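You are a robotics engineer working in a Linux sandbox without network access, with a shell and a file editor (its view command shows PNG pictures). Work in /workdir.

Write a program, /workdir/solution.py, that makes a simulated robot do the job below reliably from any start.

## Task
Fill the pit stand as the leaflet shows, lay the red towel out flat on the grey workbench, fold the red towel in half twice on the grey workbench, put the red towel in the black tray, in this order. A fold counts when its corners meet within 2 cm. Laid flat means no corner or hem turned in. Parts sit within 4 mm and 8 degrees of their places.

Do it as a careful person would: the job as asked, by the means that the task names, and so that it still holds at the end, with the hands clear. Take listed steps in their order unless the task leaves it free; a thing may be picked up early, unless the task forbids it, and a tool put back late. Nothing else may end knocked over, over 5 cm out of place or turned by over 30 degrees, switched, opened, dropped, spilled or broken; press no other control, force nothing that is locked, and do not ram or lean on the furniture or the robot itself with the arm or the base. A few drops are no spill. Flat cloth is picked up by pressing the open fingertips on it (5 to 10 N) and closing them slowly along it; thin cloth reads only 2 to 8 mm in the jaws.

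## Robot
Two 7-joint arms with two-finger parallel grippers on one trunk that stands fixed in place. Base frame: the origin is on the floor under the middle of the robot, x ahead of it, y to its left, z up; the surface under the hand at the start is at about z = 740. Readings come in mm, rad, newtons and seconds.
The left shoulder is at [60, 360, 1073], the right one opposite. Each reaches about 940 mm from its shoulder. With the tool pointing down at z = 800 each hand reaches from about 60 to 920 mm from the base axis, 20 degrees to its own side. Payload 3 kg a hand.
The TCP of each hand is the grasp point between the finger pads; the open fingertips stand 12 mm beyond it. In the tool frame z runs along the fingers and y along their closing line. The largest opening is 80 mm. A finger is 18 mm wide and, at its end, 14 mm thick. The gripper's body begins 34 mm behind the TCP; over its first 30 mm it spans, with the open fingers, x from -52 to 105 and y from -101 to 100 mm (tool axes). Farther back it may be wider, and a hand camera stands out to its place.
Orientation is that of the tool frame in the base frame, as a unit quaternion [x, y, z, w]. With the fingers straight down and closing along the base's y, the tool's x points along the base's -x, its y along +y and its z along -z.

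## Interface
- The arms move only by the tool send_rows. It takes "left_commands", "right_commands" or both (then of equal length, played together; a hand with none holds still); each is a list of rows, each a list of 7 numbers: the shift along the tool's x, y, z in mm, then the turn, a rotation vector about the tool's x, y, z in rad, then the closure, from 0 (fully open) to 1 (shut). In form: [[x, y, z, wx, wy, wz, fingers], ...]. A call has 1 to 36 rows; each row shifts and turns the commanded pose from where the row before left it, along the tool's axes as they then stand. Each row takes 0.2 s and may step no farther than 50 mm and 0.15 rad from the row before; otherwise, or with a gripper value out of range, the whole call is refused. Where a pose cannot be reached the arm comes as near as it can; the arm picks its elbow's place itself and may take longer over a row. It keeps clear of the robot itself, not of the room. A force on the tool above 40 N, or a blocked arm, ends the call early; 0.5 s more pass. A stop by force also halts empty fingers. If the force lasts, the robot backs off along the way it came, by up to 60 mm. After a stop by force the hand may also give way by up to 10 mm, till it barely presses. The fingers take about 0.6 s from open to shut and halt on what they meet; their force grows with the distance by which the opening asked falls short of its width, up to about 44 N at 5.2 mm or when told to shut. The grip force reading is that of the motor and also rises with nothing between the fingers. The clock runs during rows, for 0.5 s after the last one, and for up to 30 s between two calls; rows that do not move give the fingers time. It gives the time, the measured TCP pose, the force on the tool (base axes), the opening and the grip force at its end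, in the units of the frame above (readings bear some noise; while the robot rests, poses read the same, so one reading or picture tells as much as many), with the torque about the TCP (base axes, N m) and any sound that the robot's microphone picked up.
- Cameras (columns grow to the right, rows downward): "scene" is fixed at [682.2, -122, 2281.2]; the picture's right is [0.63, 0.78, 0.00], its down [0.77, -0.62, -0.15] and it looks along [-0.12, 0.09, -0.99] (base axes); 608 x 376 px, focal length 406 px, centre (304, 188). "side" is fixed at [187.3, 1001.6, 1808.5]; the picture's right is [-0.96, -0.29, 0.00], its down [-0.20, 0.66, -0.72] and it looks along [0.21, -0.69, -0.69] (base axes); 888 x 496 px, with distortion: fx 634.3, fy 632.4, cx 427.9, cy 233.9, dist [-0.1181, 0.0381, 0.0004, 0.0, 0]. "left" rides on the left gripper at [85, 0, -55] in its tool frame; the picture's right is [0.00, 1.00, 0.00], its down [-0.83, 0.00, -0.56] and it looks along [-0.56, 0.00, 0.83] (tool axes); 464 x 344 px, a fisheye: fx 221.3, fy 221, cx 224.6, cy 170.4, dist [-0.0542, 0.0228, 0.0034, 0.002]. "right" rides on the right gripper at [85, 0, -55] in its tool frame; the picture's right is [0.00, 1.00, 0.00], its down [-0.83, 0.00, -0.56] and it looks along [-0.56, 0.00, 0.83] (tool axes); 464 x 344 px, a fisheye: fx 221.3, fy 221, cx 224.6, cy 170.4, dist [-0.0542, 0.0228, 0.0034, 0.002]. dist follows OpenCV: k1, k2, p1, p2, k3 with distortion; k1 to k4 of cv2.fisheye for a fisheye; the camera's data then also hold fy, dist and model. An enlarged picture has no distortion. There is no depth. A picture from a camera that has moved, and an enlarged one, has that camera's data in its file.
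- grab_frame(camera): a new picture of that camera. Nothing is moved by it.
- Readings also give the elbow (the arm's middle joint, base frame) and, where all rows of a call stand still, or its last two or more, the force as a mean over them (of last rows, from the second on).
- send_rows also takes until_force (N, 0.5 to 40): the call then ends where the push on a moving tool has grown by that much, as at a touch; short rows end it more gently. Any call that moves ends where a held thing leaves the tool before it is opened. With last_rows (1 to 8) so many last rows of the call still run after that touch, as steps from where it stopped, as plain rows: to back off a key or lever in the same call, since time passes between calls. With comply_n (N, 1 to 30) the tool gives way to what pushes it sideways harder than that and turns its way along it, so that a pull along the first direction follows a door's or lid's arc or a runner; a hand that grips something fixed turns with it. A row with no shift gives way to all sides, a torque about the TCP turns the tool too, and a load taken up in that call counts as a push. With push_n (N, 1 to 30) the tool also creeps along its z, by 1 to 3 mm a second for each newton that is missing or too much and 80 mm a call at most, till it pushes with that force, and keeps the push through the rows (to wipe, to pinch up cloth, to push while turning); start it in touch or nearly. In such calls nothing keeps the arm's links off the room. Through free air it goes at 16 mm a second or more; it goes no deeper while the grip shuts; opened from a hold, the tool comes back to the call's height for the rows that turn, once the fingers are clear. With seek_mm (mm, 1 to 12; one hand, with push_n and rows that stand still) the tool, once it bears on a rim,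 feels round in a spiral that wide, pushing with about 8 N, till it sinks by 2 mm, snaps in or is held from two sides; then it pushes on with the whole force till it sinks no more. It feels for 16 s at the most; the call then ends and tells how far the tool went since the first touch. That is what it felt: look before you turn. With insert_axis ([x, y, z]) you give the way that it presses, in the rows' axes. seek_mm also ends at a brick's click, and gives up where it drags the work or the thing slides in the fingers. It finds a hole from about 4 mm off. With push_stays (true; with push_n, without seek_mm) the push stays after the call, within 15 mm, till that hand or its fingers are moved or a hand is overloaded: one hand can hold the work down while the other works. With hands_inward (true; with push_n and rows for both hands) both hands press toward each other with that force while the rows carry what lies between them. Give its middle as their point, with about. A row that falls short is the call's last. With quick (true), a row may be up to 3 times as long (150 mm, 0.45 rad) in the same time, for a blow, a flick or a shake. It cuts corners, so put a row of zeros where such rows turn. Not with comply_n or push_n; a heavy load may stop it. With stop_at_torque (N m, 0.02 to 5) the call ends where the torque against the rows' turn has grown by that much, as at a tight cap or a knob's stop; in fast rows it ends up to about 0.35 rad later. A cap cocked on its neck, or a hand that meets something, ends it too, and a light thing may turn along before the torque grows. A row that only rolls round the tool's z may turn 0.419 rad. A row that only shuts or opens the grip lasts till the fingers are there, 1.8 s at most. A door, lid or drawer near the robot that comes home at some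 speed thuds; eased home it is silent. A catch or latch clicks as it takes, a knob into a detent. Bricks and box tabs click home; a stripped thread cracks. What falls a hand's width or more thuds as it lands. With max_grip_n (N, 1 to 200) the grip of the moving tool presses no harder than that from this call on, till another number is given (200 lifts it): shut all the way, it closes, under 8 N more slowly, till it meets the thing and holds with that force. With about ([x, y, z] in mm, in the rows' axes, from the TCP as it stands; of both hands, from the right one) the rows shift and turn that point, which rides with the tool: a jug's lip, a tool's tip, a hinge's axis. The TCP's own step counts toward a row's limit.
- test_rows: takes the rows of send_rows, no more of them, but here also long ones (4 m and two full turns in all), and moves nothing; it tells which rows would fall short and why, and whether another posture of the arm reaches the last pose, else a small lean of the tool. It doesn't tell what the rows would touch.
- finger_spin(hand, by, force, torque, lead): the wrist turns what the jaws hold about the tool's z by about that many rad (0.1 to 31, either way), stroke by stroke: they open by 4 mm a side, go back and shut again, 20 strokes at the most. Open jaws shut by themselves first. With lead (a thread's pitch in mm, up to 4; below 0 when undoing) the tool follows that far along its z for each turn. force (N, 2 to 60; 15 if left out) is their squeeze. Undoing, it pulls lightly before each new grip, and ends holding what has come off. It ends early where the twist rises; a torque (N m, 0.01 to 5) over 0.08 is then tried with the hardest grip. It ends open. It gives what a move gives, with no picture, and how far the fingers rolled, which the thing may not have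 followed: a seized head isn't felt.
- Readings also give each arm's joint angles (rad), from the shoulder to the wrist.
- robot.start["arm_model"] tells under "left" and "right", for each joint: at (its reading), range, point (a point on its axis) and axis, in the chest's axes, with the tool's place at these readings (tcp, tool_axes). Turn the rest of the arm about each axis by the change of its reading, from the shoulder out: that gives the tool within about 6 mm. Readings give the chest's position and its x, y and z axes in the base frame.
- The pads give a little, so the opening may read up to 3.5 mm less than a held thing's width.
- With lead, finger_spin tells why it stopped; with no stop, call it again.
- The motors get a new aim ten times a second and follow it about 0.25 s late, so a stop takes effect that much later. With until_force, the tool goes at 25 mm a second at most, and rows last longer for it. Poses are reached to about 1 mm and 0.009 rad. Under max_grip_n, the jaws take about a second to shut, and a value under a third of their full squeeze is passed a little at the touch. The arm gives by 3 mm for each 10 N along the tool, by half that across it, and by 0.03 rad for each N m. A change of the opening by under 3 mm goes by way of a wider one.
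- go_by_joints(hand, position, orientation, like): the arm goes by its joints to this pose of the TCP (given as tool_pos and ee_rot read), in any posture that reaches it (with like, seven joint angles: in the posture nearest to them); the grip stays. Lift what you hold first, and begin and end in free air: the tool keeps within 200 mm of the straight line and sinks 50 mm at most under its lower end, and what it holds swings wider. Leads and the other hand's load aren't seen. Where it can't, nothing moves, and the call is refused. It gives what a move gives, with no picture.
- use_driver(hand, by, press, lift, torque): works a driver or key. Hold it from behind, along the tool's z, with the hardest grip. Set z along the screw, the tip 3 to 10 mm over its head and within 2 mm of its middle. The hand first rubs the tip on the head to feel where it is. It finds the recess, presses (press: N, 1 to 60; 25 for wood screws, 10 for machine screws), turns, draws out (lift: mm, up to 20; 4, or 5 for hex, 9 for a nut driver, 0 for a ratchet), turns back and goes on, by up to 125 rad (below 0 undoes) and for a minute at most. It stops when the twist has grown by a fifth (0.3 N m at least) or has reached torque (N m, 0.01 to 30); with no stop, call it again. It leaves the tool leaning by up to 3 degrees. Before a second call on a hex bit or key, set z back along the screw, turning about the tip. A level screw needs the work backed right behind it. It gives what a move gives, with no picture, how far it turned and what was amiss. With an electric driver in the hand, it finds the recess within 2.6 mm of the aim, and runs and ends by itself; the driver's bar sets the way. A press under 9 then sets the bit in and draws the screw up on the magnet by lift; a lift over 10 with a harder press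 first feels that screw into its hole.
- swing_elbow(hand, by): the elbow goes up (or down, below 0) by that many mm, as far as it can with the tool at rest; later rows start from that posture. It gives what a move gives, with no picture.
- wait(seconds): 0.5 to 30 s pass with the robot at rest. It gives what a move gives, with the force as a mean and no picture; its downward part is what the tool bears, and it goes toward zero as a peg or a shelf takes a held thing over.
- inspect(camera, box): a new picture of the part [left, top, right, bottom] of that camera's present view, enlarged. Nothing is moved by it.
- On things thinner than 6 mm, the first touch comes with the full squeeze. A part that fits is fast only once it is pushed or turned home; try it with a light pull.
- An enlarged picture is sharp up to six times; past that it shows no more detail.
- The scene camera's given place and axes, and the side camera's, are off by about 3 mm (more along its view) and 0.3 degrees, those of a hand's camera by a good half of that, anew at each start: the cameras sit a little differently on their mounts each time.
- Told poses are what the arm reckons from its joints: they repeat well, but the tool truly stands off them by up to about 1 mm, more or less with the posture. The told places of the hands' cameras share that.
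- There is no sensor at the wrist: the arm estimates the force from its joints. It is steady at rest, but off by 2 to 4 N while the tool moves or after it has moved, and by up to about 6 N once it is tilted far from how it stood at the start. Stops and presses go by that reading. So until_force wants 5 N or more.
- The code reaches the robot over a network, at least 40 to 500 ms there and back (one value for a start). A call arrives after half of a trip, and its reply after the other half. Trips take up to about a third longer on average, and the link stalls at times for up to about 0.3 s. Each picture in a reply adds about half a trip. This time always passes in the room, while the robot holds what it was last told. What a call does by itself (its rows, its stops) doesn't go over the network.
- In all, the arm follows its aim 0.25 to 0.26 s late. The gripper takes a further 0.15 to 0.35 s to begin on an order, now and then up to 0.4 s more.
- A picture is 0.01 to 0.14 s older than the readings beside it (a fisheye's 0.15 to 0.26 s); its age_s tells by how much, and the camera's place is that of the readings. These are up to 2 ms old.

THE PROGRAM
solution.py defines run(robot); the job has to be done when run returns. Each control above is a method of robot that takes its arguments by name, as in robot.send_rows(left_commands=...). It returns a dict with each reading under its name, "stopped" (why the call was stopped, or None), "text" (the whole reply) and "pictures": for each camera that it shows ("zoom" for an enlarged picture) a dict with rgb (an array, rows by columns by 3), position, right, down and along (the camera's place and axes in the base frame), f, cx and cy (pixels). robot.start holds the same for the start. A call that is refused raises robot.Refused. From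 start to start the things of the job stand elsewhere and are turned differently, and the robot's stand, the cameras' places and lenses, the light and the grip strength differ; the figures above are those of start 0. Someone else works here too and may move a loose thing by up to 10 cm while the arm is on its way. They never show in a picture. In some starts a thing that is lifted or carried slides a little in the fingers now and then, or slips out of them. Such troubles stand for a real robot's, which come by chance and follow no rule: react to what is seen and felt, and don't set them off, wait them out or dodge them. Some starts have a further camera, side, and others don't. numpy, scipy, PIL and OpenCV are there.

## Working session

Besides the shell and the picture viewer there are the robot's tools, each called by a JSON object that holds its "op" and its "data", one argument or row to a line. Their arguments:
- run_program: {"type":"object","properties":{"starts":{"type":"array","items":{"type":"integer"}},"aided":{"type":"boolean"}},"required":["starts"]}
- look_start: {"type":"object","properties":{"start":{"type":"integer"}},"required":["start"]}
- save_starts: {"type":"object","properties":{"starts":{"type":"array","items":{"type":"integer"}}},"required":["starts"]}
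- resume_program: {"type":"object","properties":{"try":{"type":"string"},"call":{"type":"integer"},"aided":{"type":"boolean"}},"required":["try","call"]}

Start 0 reads:
time_s: 0.0
left_tool_pos: [490.8, 207.0, 1010.6]
left_ee_rot: [0.001, 1.0, 0.0, 0.0]
left_ft_force: [0.0, 0.0, 0.0]
left_ft_torque: [0.0, 0.0, 0.0]
left_width: 80.0
left_gripper_force: 0.1
left_joint angles: [0.225, -0.192, 0.115, 2.454, 0.03, 0.88, 0.318]
left_elbow: [77.0, 346.0, 1399.2]
right_tool_pos: [626.0, -255.6, 1016.6]
right_ee_rot: [0.0, 1.0, 0.0, 0.0]
right_ft_force: [0.0, 0.0, 0.0]
right_ft_torque: [0.0, 0.0, 0.0]
right_width: 80.0
right_gripper_force: 0.0
right_joint angles: [0.098, 0.138, 0.087, 2.039, -0.014, 0.965, 0.192]
right_elbow: [184.0, -341.0, 1374.9]
chest position: [-0.0, 0.1, 1072.9]
chest axes: [[1.0, 0.0, 0.0], [0.0, 1.0, 0.0], [0.0, 0.0, 1.0]]
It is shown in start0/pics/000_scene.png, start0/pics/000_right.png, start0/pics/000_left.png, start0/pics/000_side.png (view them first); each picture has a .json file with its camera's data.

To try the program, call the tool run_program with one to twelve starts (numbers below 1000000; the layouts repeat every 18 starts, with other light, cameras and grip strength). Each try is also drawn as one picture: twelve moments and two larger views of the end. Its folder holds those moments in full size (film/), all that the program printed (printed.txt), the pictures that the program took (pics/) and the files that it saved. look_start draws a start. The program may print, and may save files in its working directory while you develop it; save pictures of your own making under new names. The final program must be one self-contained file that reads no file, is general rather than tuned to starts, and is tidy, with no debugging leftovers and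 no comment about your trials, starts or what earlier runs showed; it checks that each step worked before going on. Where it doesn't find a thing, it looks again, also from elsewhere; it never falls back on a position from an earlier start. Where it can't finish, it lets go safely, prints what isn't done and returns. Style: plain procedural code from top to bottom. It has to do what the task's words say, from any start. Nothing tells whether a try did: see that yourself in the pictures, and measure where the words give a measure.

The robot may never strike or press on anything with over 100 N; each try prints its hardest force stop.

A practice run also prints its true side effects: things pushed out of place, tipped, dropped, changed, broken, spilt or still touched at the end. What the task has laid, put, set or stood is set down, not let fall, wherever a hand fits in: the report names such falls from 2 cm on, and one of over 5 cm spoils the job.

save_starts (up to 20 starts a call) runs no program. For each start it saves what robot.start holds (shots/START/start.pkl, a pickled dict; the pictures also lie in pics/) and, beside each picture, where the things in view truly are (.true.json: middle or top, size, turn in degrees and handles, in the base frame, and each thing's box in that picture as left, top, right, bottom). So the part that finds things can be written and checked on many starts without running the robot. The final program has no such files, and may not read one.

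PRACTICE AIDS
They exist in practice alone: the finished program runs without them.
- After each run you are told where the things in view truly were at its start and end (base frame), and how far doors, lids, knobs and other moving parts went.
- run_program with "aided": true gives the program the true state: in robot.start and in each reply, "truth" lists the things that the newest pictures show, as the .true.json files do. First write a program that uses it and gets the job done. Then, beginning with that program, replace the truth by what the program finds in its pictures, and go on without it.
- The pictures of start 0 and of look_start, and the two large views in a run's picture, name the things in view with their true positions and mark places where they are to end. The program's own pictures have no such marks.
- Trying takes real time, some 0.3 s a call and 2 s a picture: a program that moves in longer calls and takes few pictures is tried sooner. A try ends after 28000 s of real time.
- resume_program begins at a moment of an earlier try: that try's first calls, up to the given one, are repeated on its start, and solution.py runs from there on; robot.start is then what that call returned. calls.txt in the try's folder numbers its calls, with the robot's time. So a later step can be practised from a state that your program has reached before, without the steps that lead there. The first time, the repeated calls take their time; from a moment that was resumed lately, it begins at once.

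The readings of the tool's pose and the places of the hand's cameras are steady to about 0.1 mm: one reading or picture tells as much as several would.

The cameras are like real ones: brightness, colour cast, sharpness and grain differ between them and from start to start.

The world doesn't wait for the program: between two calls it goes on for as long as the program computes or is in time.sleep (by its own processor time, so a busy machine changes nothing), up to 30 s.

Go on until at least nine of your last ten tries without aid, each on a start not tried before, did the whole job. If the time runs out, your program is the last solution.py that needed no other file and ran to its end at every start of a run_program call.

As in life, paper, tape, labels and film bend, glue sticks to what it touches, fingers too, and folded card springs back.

```bash
cd /workdir; ls -laR . | head -50; for f in start0/pics/*.json; do echo $f; cat $f; echo; done; nproc; free -g; python3 -c "import cv2, scipy, numpy; print(cv2.__version__, scipy.__version__, numpy.__version__)"
```

```text
.:
total 16
drwxr-xr-x  4 agent agent 4096 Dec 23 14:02 .
drwxr-xr-x 22 root  root  4096 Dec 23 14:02 ..
drwxr-xr-x  2 agent agent 4096 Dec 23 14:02 pics
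drwxr-xr-x  3 agent agent 4096 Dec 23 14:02 start0

./pics:
total 8
drwxr-xr-x 2 agent agent 4096 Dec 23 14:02 .
drwxr-xr-x 4 agent agent 4096 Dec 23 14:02 ..

./start0:
total 12
drwxr-xr-x 3 agent agent 4096 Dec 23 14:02 .
drwxr-xr-x 4 agent agent 4096 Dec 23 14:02 ..
drwxr-xr-x 2 agent agent 4096 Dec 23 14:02 pics

./start0/pics:
total 1408
drwxr-xr-x 2 agent agent   4096 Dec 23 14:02 .
drwxr-xr-x 3 agent agent   4096 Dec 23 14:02 ..
-rw-r--r-- 1 agent agent    268 Jan  1  1970 000_left.json
-rw-r--r-- 1 agent agent 245494 Jan  1  1970 000_left.png
-rw-r--r-- 1 agent agent    270 Jan  1  1970 000_right.json
-rw-r--r-- 1 agent agent 223624 Jan  1  1970 000_right.png
-rw-r--r-- 1 agent agent    194 Jan  1  1970 000_scene.json
-rw-r--r-- 1 agent agent 366949 Jan  1  1970 000_scene.png
-rw-r--r-- 1 agent agent    272 Jan  1  1970 000_side.json
-rw-r--r-- 1 agent agent 575968 Jan  1  1970 000_side.png
start0/pics/000_left.json
{"position": [405.4, 206.9, 1064.9], "right": [0.0008, 1.0, 0.0007], "down": [0.8273, -0.0011, 0.5617], "along": [0.5617, 0.0002, -0.8273], "f": 221.3, "cx": 224.6, "cy": 170.4, "fy": 221.0, "dist": [-0.0542, 0.0228, 0.0034, 0.002], "model": "fisheye", "age_s": 0.232}
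start0/pics/000_right.json
{"position": [540.6, -255.0, 1071.6], "right": [-0.0005, 1.0, 0.0011], "down": [0.8271, -0.0001, 0.5621], "along": [0.5621, 0.0012, -0.8271], "f": 221.3, "cx": 224.6, "cy": 170.4, "fy": 221.0, "dist": [-0.0542, 0.0228, 0.0034, 0.002], "model": "fisheye", "age_s": 0.211}
start0/pics/000_scene.json
{"position": [682.2, -122.0, 2281.2], "right": [0.6267, 0.7793, 0.0], "down": [0.7707, -0.6198, -0.148], "along": [-0.1153, 0.0927, -0.989], "f": 406.1, "cx": 304.0, "cy": 188.0, "age_s": 0.096}
start0/pics/000_side.json
{"position": [187.3, 1001.6, 1808.5], "right": [-0.9555, -0.2949, 0.0], "down": [-0.2042, 0.6618, -0.7213], "along": [0.2127, -0.6892, -0.6926], "f": 634.3, "cx": 427.9, "cy": 233.9, "fy": 632.4, "dist": [-0.1181, 0.0381, 0.0004, 0.0, 0], "model": "radial", "age_s": 0.06}
2
               total        used        free      shared  buff/cache   available
Mem:               3           0           3           0           0           3
Swap:              0           0           0
4.12.0 1.16.1 2.3.5
```

View /workdir/start0/pics/000_scene.png

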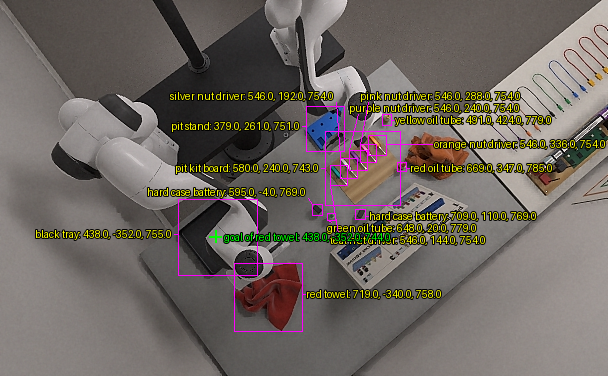

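View /workdir/start0/pics/000_side.png

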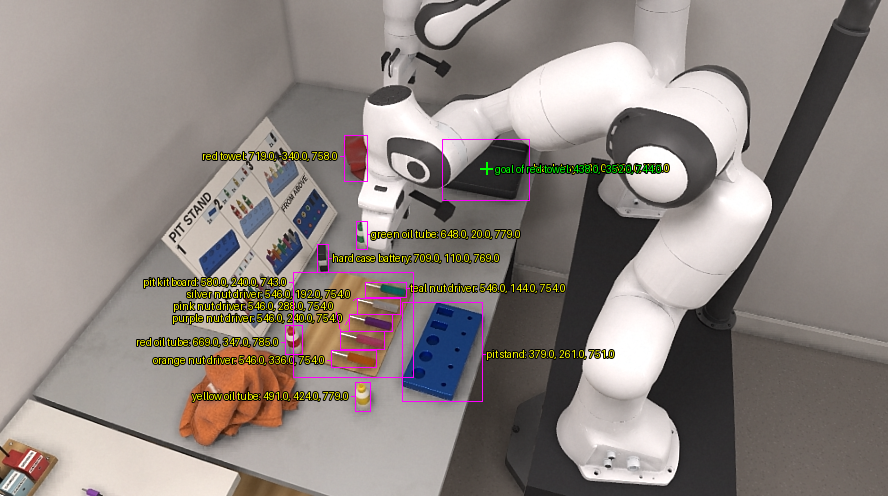

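View /workdir/start0/pics/000_left.png

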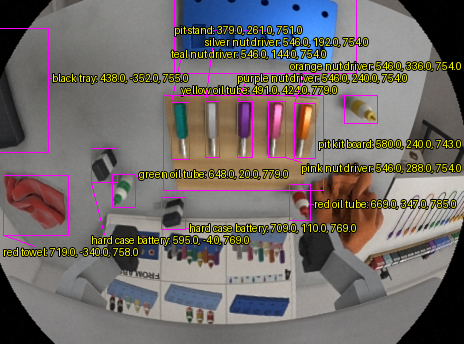

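View /workdir/start0/pics/000_right.png

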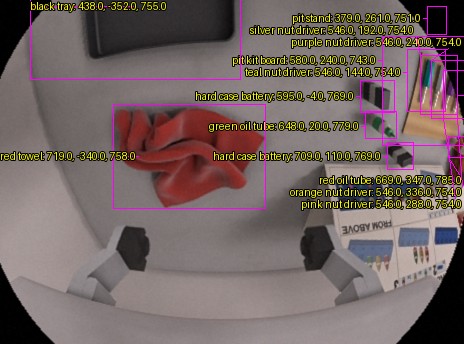

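{"op": "save_starts", "data": {
  "starts": [0,1,2,3,4,5,6,7,8,9,10,11,12,13,14,15,16,17]
}}

```text
shots/0: start.pkl, pics/000_scene.true.json, pics/000_right.true.json, pics/000_left.true.json, pics/000_side.true.json
shots/1: start.pkl, pics/000_scene.true.json, pics/000_right.true.json, pics/000_left.true.json, pics/000_side.true.json
shots/2: start.pkl, pics/000_scene.true.json, pics/000_right.true.json, pics/000_left.true.json, pics/000_side.true.json
shots/3: start.pkl, pics/000_scene.true.json, pics/000_right.true.json, pics/000_left.true.json, pics/000_side.true.json
shots/4: start.pkl, pics/000_scene.true.json, pics/000_right.true.json, pics/000_left.true.json, pics/000_side.true.json
shots/5: start.pkl, pics/000_scene.true.json, pics/000_right.true.json, pics/000_left.true.json, pics/000_side.true.json
shots/6: start.pkl, pics/000_scene.true.json, pics/000_right.true.json, pics/000_left.true.json, pics/000_side.true.json
shots/7: start.pkl, pics/000_scene.true.json, pics/000_right.true.json, pics/000_left.true.json, pics/000_side.true.json
shots/8: start.pkl, pics/000_scene.true.json, pics/000_right.true.json, pics/000_left.true.json, pics/000_side.true.json
shots/9: start.pkl, pics/000_scene.true.json, pics/000_right.true.json, pics/000_left.true.json, pics/000_side.true.json
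shots/10: start.pkl, pics/000_scene.true.json, pics/000_right.true.json, pics/000_left.true.json, pics/000_side.true.json
shots/11: start.pkl, pics/000_scene.true.json, pics/000_right.true.json, pics/000_left.true.json, pics/000_side.true.json
shots/12: start.pkl, pics/000_scene.true.json, pics/000_right.true.json, pics/000_left.true.json, pics/000_side.true.json
shots/13: start.pkl, pics/000_scene.true.json, pics/000_right.true.json, pics/000_left.true.json, pics/000_side.true.json
shots/14: start.pkl, pics/000_scene.true.json, pics/000_right.true.json, pics/000_left.true.json, pics/000_side.true.json
shots/15: start.pkl, pics/000_scene.true.json, pics/000_right.true.json, pics/000_left.true.json, pics/000_side.true.json
shots/16: start.pkl, pics/000_scene.true.json, pics/000_right.true.json, pics/000_left.true.json, pics/000_side.true.json
shots/17: start.pkl, pics/000_scene.true.json, pics/000_right.true.json, pics/000_left.true.json, pics/000_side.true.json
```

```bash
cd /workdir; ls shots/0 shots/0/pics; cat shots/0/pics/000_scene.true.json; echo; python3 -c "
import pickle
d=pickle.load(open('shots/0/start.pkl','rb'))
for k,v in d.items():
    if k=='pictures':
        for c,p in v.items(): print(c,{a:(b if a!='rgb' else b.shape) for a,b in p.items()})
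    else: print(k,':',v)
"
```

```text
shots/0:
pics
start.pkl

shots/0/pics:
000_left.json
000_left.png
000_left.true.json
000_right.json
000_right.png
000_right.true.json
000_scene.json
000_scene.png
000_scene.true.json
000_side.json
000_side.png
000_side.true.json
{"time_s": 0.0, "things": [{"name": "pit stand", "centre": [379.0, 261.0, 751.0], "size": [210.0, 104.0, 22.0], "yaw": -93.0, "tilt": 0, "foot_top_z": [740.0, 762.0], "box": [306, 106, 344, 151]}, {"name": "red oil tube", "centre": [669.0, 347.0, 785.0], "size": [25.0, 25.0, 78.0], "yaw": -147.0, "tilt": 0, "foot_top_z": [746.0, 824.0], "box": [397, 162, 406, 171]}, {"name": "yellow oil tube", "centre": [491.0, 424.0, 779.0], "size": [25.0, 25.0, 78.0], "yaw": -97.0, "tilt": 0, "foot_top_z": [740.0, 818.0], "box": [382, 114, 391, 125]}, {"name": "green oil tube", "centre": [648.0, 20.0, 779.0], "size": [25.0, 25.0, 78.0], "yaw": -144.0, "tilt": 0, "foot_top_z": [740.0, 818.0], "box": [327, 213, 335, 220]}, {"name": "hard case battery", "centre": [595.0, -4.0, 769.0], "size": [18.0, 33.0, 58.0], "yaw": 101.0, "tilt": 0, "foot_top_z": [740.0, 798.0], "box": [312, 204, 322, 215]}, {"name": "hard case battery", "centre": [709.0, 110.0, 769.0], "size": [18.0, 33.0, 58.0], "yaw": 22.0, "tilt": 0, "foot_top_z": [740.0, 798.0], "box": [355, 209, 365, 219]}, {"name": "purple nut driver", "centre": [546.0, 240.0, 754.0], "size": [19.0, 16.0, 92.0], "yaw": -90.0, "tilt": 90, "foot_top_z": [746.0, 762.0], "box": [349, 150, 367, 170]}, {"name": "orange nut driver", "centre": [546.0, 336.0, 754.0], "size": [19.0, 16.0, 92.0], "yaw": -90.0, "tilt": 90, "foot_top_z": [746.0, 762.0], "box": [368, 135, 386, 155]}, {"name": "teal nut driver", "centre": [546.0, 144.0, 754.0], "size": [19.0, 16.0, 92.0], "yaw": -90.0, "tilt": 90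, "foot_top_z": [746.0, 762.0], "box": [330, 165, 347, 185]}, {"name": "pink nut driver", "centre": [546.0, 288.0, 754.0], "size": [19.0, 16.0, 92.0], "yaw": -90.0, "tilt": 90, "foot_top_z": [746.0, 762.0], "box": [360, 144, 376, 162]}, {"name": "silver nut driver", "centre": [546.0, 192.0, 754.0], "size": [19.0, 16.0, 92.0], "yaw": -90.0, "tilt": 90, "foot_top_z": [746.0, 762.0], "box": [340, 158, 357, 178]}, {"name": "red towel", "centre": [719.0, -340.0, 758.0], "corners": [[656.0, -265.0, 744.0], [649.0, -436.0, 752.0], [859.0, -381.0, 744.0], [773.0, -217.0, 761.0]], "top_z": 798.0, "own_corners": [[694.0, -332.0, 743.0], [641.0, -430.0, 743.0], [859.0, -381.0, 744.0], [698.0, -188.0, 744.0]], "lies_open": 0.38, "box": [234, 263, 302, 331]}, {"name": "grey workbench", "top": [720.0, -10.0, 740.0], "size": [1230.0, 820.0], "yaw": 90.0}, {"name": "towel tray", "top": [438.0, -352.0, 744.0], "size": [214.0, 204.0], "yaw": -89.0}, {"name": "pit kit board", "centre": [580.0, 240.0, 743.0], "size": [240.0, 180.0, 6.0], "yaw": -90.0, "tilt": 0, "foot_top_z": [740.0, 746.0], "box": [325, 131, 400, 205]}, {"name": "black tray", "centre": [438.0, -352.0, 755.0], "size": [220.0, 210.0, 30.0], "yaw": -89.0, "tilt": 0, "foot_top_z": [740.0, 770.0], "box": [178, 199, 257, 275]}]}
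stopped : None
text : time_s: 0.0
left_tool_pos: [490.8, 207.0, 1010.6]
left_ee_rot: [0.001, 1.0, 0.0, 0.0]
left_ft_force: [0.0, 0.0, 0.0]
left_ft_torque: [0.0, 0.0, 0.0]
left_width: 80.0
left_gripper_force: 0.1
left_joint angles: [0.225, -0.192, 0.115, 2.454, 0.03, 0.88, 0.318]
left_elbow: [77.0, 346.0, 1399.2]
right_tool_pos: [626.0, -255.6, 1016.6]
right_ee_rot: [0.0, 1.0, 0.0, 0.0]
right_ft_force: [0.0, 0.0, 0.0]
right_ft_torque: [0.0, 0.0, 0.0]
right_width: 80.0
right_gripper_force: 0.0
right_joint angles: [0.098, 0.138, 0.087, 2.039, -0.014, 0.965, 0.192]
right_elbow: [184.0, -341.0, 1374.9]
chest position: [-0.0, 0.1, 1072.9]
chest axes: [[1.0, 0.0, 0.0], [0.0, 1.0, 0.0], [0.0, 0.0, 1.0]]
time_s : 0.0
left_tool_pos : [490.8, 207.0, 1010.6]
left_ee_rot : [0.001, 1.0, 0.0, 0.0]
left_ft_force : [0.0, 0.0, 0.0]
left_ft_torque : [0.0, 0.0, 0.0]
left_width : 80.0
left_gripper_force : 0.1
left_joint angles : [0.225, -0.192, 0.115, 2.454, 0.03, 0.88, 0.318]
left_elbow : [77.0, 346.0, 1399.2]
right_tool_pos : [626.0, -255.6, 1016.6]
right_ee_rot : [0.0, 1.0, 0.0, 0.0]
right_ft_force : [0.0, 0.0, 0.0]
right_ft_torque : [0.0, 0.0, 0.0]
right_width : 80.0
right_gripper_force : 0.0
right_joint angles : [0.098, 0.138, 0.087, 2.039, -0.014, 0.965, 0.192]
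right_elbow : [184.0, -341.0, 1374.9]
chest position : [-0.0, 0.1, 1072.9]
chest axes : [[1.0, 0.0, 0.0], [0.0, 1.0, 0.0], [0.0, 0.0, 1.0]]
scene {'position': array([ 682.2, -122. , 2281.2]), 'right': array([0.6267, 0.7793, 0.    ]), 'down': array([ 0.7707, -0.6198, -0.148 ]), 'along': array([-0.1153,  0.0927, -0.989 ]), 'f': 406.1, 'cx': 304.0, 'cy': 188.0, 'age_s': 0.096, 'rgb': (376, 608, 3)}
right {'position': array([ 540.6, -255. , 1071.6]), 'right': array([-5.0e-04,  1.0e+00,  1.1e-03]), 'down': array([ 8.271e-01, -1.000e-04,  5.621e-01]), 'along': array([ 0.5621,  0.0012, -0.8271]), 'f': 221.3, 'cx': 224.6, 'cy': 170.4, 'fy': 221.0, 'dist': array([-0.0542,  0.0228,  0.0034,  0.002 ]), 'model': 'fisheye', 'age_s': 0.211, 'rgb': (344, 464, 3)}
left {'position': array([ 405.4,  206.9, 1064.9]), 'right': array([8.e-04, 1.e+00, 7.e-04]), 'down': array([ 0.8273, -0.0011,  0.5617]), 'along': array([ 5.617e-01,  2.000e-04, -8.273e-01]), 'f': 221.3, 'cx': 224.6, 'cy': 170.4, 'fy': 221.0, 'dist': array([-0.0542,  0.0228,  0.0034,  0.002 ]), 'model': 'fisheye', 'age_s': 0.232, 'rgb': (344, 464, 3)}
side {'position': array([ 187.3, 1001.6, 1808.5]), 'right': array([-0.9555, -0.2949,  0.    ]), 'down': array([-0.2042,  0.6618, -0.7213]), 'along': array([ 0.2127, -0.6892, -0.6926]), 'f': 634.3, 'cx': 427.9, 'cy': 233.9, 'fy': 632.4, 'dist': array([-0.1181,  0.0381,  0.0004,  0.    ,  0.    ]), 'model': 'radial', 'age_s': 0.06, 'rgb': (496, 888, 3)}
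arm_model : {'left': {'at': [0.22497, -0.19268, 0.11449, 2.45393, 0.02932, 0.87965, 0.31765], 'range': [[-2.86234, 2.86234], [-1.72788, 1.72788], [-2.86234, 2.86234], [0.10472, 3.03687], [-2.86234, 2.86234], [-0.57596, 3.12414], [-3.64774, 2.07694]], 'point': [[60.0, 360.0, 0.0], [60.0, 360.0, 0.0], [1.0, 373.5, 310.1], [77.3, 346.4, 325.8], [407.4, 234.8, 144.5], [407.4, 234.8, 144.5], [490.9, 207.1, 37.5]], 'axis': [[0.0, 0.0, -1.0], [0.2231, 0.9748, 0.0], [0.1867, -0.0427, -0.9815], [0.331, 0.9434, 0.0219], [-0.7314, 0.2418, 0.6376], [0.3133, 0.9497, -0.0007], [0.0005, 0.0006, 1.0]], 'slides': [False, False, False, False, False, False, False], 'tcp': [490.8, 207.1, -62.5], 'tool_axes': [[-1.0, 0.0011, 0.0005], [0.0011, 1.0, -0.0006], [-0.0005, -0.0006, -1.0]]}, 'right': {'at': [0.09826, 0.1384, 0.08674, 2.03907, -0.01431, 0.96464, 0.19251], 'range': [[-2.86234, 2.86234], [-1.72788, 1.72788], [-2.86234, 2.86234], [0.10472, 3.03687], [-2.86234, 2.86234], [-0.57596, 3.12414], [-3.64774, 2.07694]], 'point': [[60.0, -360.0, 0.0], [60.0, -360.0, 0.0], [103.4, -355.7, 313.0], [183.7, -340.6, 301.6], [539.8, -272.5, 150.7], [539.8, -272.5, 150.7], [626.2, -255.7, 43.7]], 'axis': [[0.0, 0.0, 1.0], [-0.098, 0.9952, 0.0], [0.1374, 0.0135, 0.9904], [-0.183, 0.983, 0.012], [0.8067, 0.1571, -0.5697], [-0.1911, 0.9816, 0.0002], [-0.0001, 0.0002, -1.0]], 'slides': [False, False, False, False, False, False, False], 'tcp': [626.2, -255.7, -56.3], 'tool_axes': [[-1.0, 0.0003, 0.0001], [0.0003, 1.0, 0.0002], [-0.0001, 0.0002, -1.0]]}}
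```

```bash
cd /workdir; mkdir -p tmp; python3 -c "
import pickle, numpy as np, cv2
ims=[]
for s in range(18):
    d=pickle.load(open(f'shots/{s}/start.pkl','rb'))
    print(s,d['left_tool_pos'],d['right_tool_pos'],d['chest position'])
    for c,p in d['pictures'].items(): print('   ',c,p['rgb'].shape,np.round(p['position']),np.round(p['along'],2),p['f'],p.get('model'))
    im=cv2.resize(d['pictures']['scene']['rgb'],(608,376))[:,:,::-1].copy(); cv2.putText(im,str(s),(5,25),0,0.8,(0,255,255),2); ims.append(im)
for k in range(2):
    cv2.imwrite(f'tmp/scenes{k}.png',np.vstack([np.hstack(ims[k*9+r*3:k*9+r*3+3]) for r in range(3)]))
"
```

```text
0 [490.8, 207.0, 1010.6] [626.0, -255.6, 1016.6] [-0.0, 0.1, 1072.9]
    scene (376, 608, 3) [ 682. -122. 2281.] [-0.12  0.09 -0.99] 406.1 None
    right (344, 464, 3) [ 541. -255. 1072.] [ 0.56  0.   -0.83] 221.3 fisheye
    left (344, 464, 3) [ 405.  207. 1065.] [ 0.56  0.   -0.83] 221.3 fisheye
    side (496, 888, 3) [ 187. 1002. 1808.] [ 0.21 -0.69 -0.69] 634.3 radial
1 [557.9, 209.8, 1008.5] [455.9, -239.1, 1060.2] [0.0, 0.0, 1073.0]
    scene (376, 608, 3) [ 334. -207. 1907.] [ 0.15  0.12 -0.98] 334.4 None
    right (344, 464, 3) [ 372. -238. 1115.] [ 0.56  0.   -0.83] 221.3 fisheye
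    left (344, 464, 3) [ 473.  211. 1062.] [ 0.56  0.   -0.83] 221.3 fisheye
    side (496, 888, 3) [ 980. -552. 1694.] [-0.4   0.38 -0.83] 377.5 radial
2 [530.9, 341.3, 1073.6] [567.7, -133.5, 1013.4] [-0.0, 0.1, 1073.1]
    scene (376, 608, 3) [ 321. -291. 1883.] [ 0.16  0.24 -0.96] 341.1 None
    right (344, 464, 3) [ 484. -133. 1068.] [ 0.56 -0.   -0.83] 221.3 fisheye
    left (344, 464, 3) [ 446.  342. 1128.] [ 0.57  0.   -0.82] 221.3 fisheye
    side (496, 888, 3) [  10.  796. 1413.] [ 0.47 -0.67 -0.57] 580.8 radial
3 [466.9, 269.9, 996.2] [600.0, -135.3, 1072.0] [-0.1, -0.1, 1073.2]
    scene (376, 608, 3) [ 699.  298. 1852.] [-0.2  -0.22 -0.96] 319.4 None
    right (344, 464, 3) [ 516. -136. 1127.] [ 0.56  0.   -0.83] 221.3 fisheye
    left (344, 464, 3) [ 382.  270. 1051.] [ 0.56  0.   -0.83] 221.3 fisheye
    side (496, 888, 3) [ 142.  790. 2023.] [ 0.22 -0.47 -0.86] 614.7 radial
4 [575.8, 207.3, 1088.0] [641.8, -233.1, 1022.0] [0.1, -0.2, 1072.9]
    scene (376, 608, 3) [ 202. -287. 1874.] [ 0.28  0.27 -0.92] 463.1 None
    right (344, 464, 3) [ 556. -234. 1077.] [ 0.56  0.   -0.83] 221.3 fisheye
    left (344, 464, 3) [ 491.  207. 1142.] [ 0.56  0.   -0.83] 221.3 fisheye
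    side (496, 888, 3) [ 177.  770. 1480.] [ 0.3  -0.7  -0.64] 537.4 radial
5 [604.1, 289.0, 1057.9] [557.4, -211.2, 1078.9] [0.0, 0.1, 1072.9]
    scene (376, 608, 3) [ 132. -207. 1857.] [ 0.3   0.17 -0.94] 397.4 None
    right (344, 464, 3) [ 471. -212. 1134.] [ 0.56 -0.   -0.83] 221.3 fisheye
    left (344, 464, 3) [ 519.  288. 1112.] [ 0.56 -0.   -0.83] 221.3 fisheye
    side (496, 888, 3) [  93.  726. 1508.] [ 0.42 -0.59 -0.68] 496.7 radial
6 [515.6, 351.9, 1042.9] [505.0, -110.8, 1025.9] [-0.1, 0.0, 1073.0]
    scene (376, 608, 3) [ 247.   -6. 1928.] [ 0.16  0.02 -0.99] 433.1 None
    right (344, 464, 3) [ 420. -110. 1081.] [ 0.56 -0.   -0.83] 221.3 fisheye
    left (344, 464, 3) [ 431.  352. 1097.] [ 0.56 -0.   -0.83] 221.3 fisheye
    side (496, 888, 3) [-282.  950. 1654.] [ 0.48 -0.61 -0.63] 634.3 radial
7 [589.6, 278.2, 1076.2] [487.9, -216.6, 995.5] [-0.2, -0.0, 1073.0]
    scene (376, 608, 3) [ 464. -144. 1957.] [ 0.04  0.2  -0.98] 331.2 None
    right (344, 464, 3) [ 403. -216. 1051.] [ 0.56 -0.   -0.83] 221.3 fisheye
    left (344, 464, 3) [ 504.  279. 1130.] [ 0.56 -0.   -0.83] 221.3 fisheye
    side (496, 888, 3) [ -79. 1045. 1666.] [ 0.43 -0.67 -0.61] 634.3 radial
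8 [504.1, 312.3, 991.4] [631.0, -172.2, 993.3] [-0.1, -0.0, 1073.0]
    scene (376, 608, 3) [ 665.  272. 2280.] [-0.1  -0.13 -0.99] 481.8 None
    right (344, 464, 3) [ 545. -173. 1048.] [ 0.56  0.   -0.83] 221.3 fisheye
    left (344, 464, 3) [ 419.  312. 1046.] [ 0.56  0.   -0.83] 221.3 fisheye
    side (496, 888, 3) [ 124.  887. 1424.] [ 0.38 -0.67 -0.64] 561.1 radial
9 [474.1, 318.1, 991.4] [550.3, -208.1, 985.0] [-0.0, 0.0, 1072.9]
    scene (376, 608, 3) [ 259. -312. 1847.] [ 0.2   0.33 -0.92] 426.3 None
    right (344, 464, 3) [ 466. -208. 1040.] [ 0.56  0.   -0.83] 221.3 fisheye
    left (344, 464, 3) [ 390.  318. 1046.] [ 0.56  0.   -0.83] 221.3 fisheye
    side (496, 888, 3) [ 843. -426. 1717.] [-0.34  0.37 -0.86] 381.3 radial
10 [534.9, 373.2, 1074.9] [573.0, -127.5, 1009.2] [0.0, 0.0, 1072.8]
    scene (376, 608, 3) [  28.   75. 1831.] [ 0.41 -0.07 -0.91] 516.5 None
    right (344, 464, 3) [ 487. -127. 1064.] [ 0.56  0.   -0.83] 221.3 fisheye
    left (344, 464, 3) [ 449.  373. 1129.] [ 0.56  0.   -0.83] 221.3 fisheye
    side (496, 888, 3) [-173. 1004. 1621.] [ 0.52 -0.61 -0.6 ] 634.3 radial
11 [507.1, 240.7, 1024.8] [569.8, -212.5, 997.5] [0.1, -0.0, 1073.1]
    scene (376, 608, 3) [ 702. -422. 2222.] [-0.15  0.25 -0.96] 395.4 None
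    right (344, 464, 3) [ 486. -212. 1053.] [ 0.56  0.   -0.83] 221.3 fisheye
    left (344, 464, 3) [ 422.  241. 1078.] [ 0.56  0.   -0.83] 221.3 fisheye
    side (496, 888, 3) [ -94. 1041. 1619.] [ 0.44 -0.68 -0.59] 634.3 radial
12 [495.2, 262.7, 993.5] [648.2, -256.0, 1048.0] [-0.1, 0.1, 1073.0]
    scene (376, 608, 3) [ 987.  206. 2164.] [-0.3  -0.15 -0.94] 500.5 None
    right (344, 464, 3) [ 564. -257. 1103.] [ 0.56 -0.   -0.83] 221.3 fisheye
    left (344, 464, 3) [ 410.  262. 1048.] [ 0.56 -0.   -0.83] 221.3 fisheye
    side (496, 888, 3) [ 464.  674. 1638.] [ 0.07 -0.59 -0.81] 502.2 radial
13 [560.1, 227.5, 1077.5] [557.0, -212.0, 1068.2] [-0.1, -0.0, 1073.1]
    scene (376, 608, 3) [  97. -326. 2222.] [ 0.28  0.23 -0.93] 516.5 None
    right (344, 464, 3) [ 471. -211. 1123.] [ 0.56  0.   -0.83] 221.3 fisheye
    left (344, 464, 3) [ 475.  227. 1132.] [ 0.56  0.   -0.83] 221.3 fisheye
    side (496, 888, 3) [  15.  752. 1468.] [ 0.46 -0.64 -0.62] 574.9 radial
14 [538.6, 344.5, 1030.9] [671.8, -152.1, 1079.4] [-0.1, -0.0, 1073.0]
    scene (376, 608, 3) [ 119.  -19. 1860.] [ 0.3   0.07 -0.95] 421.2 None
    right (344, 464, 3) [ 586. -151. 1135.] [ 0.56  0.   -0.83] 221.3 fisheye
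    left (344, 464, 3) [ 453.  345. 1085.] [ 0.56  0.   -0.83] 221.3 fisheye
    side (496, 888, 3) [ 929.  771. 1922.] [-0.36 -0.48 -0.8 ] 605.3 radial
15 [622.7, 149.3, 1075.0] [570.5, -318.5, 1013.9] [-0.1, 0.0, 1072.9]
    scene (376, 608, 3) [   6. -362. 2198.] [ 0.36  0.2  -0.91] 516.5 None
    right (344, 464, 3) [ 486. -320. 1069.] [ 0.56 -0.   -0.83] 221.3 fisheye
    left (344, 464, 3) [ 538.  149. 1129.] [ 0.56 -0.   -0.83] 221.3 fisheye
    side (496, 888, 3) [  61.  710. 1464.] [ 0.45 -0.62 -0.65] 634.3 radial
16 [642.9, 263.2, 991.2] [481.1, -185.9, 1069.1] [-0.0, 0.1, 1073.0]
    scene (376, 608, 3) [ 276. -230. 1911.] [ 0.2   0.21 -0.96] 405.0 None
    right (344, 464, 3) [ 395. -186. 1124.] [ 0.56  0.   -0.83] 221.3 fisheye
    left (344, 464, 3) [ 558.  263. 1045.] [ 0.56  0.   -0.83] 221.3 fisheye
    side (496, 888, 3) [-285.  884. 1646.] [ 0.52 -0.62 -0.59] 634.3 radial
17 [485.2, 218.1, 1091.9] [598.7, -335.6, 990.8] [0.1, -0.1, 1073.1]
    scene (376, 608, 3) [ 138.  -36. 1897.] [ 0.24 -0.02 -0.97] 448.3 None
    right (344, 464, 3) [ 512. -336. 1046.] [ 0.56 -0.   -0.83] 221.3 fisheye
    left (344, 464, 3) [ 400.  218. 1146.] [ 0.56  0.   -0.83] 221.3 fisheye
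    side (496, 888, 3) [ 207.  775. 1416.] [ 0.22 -0.77 -0.6 ] 557.9 radial
```

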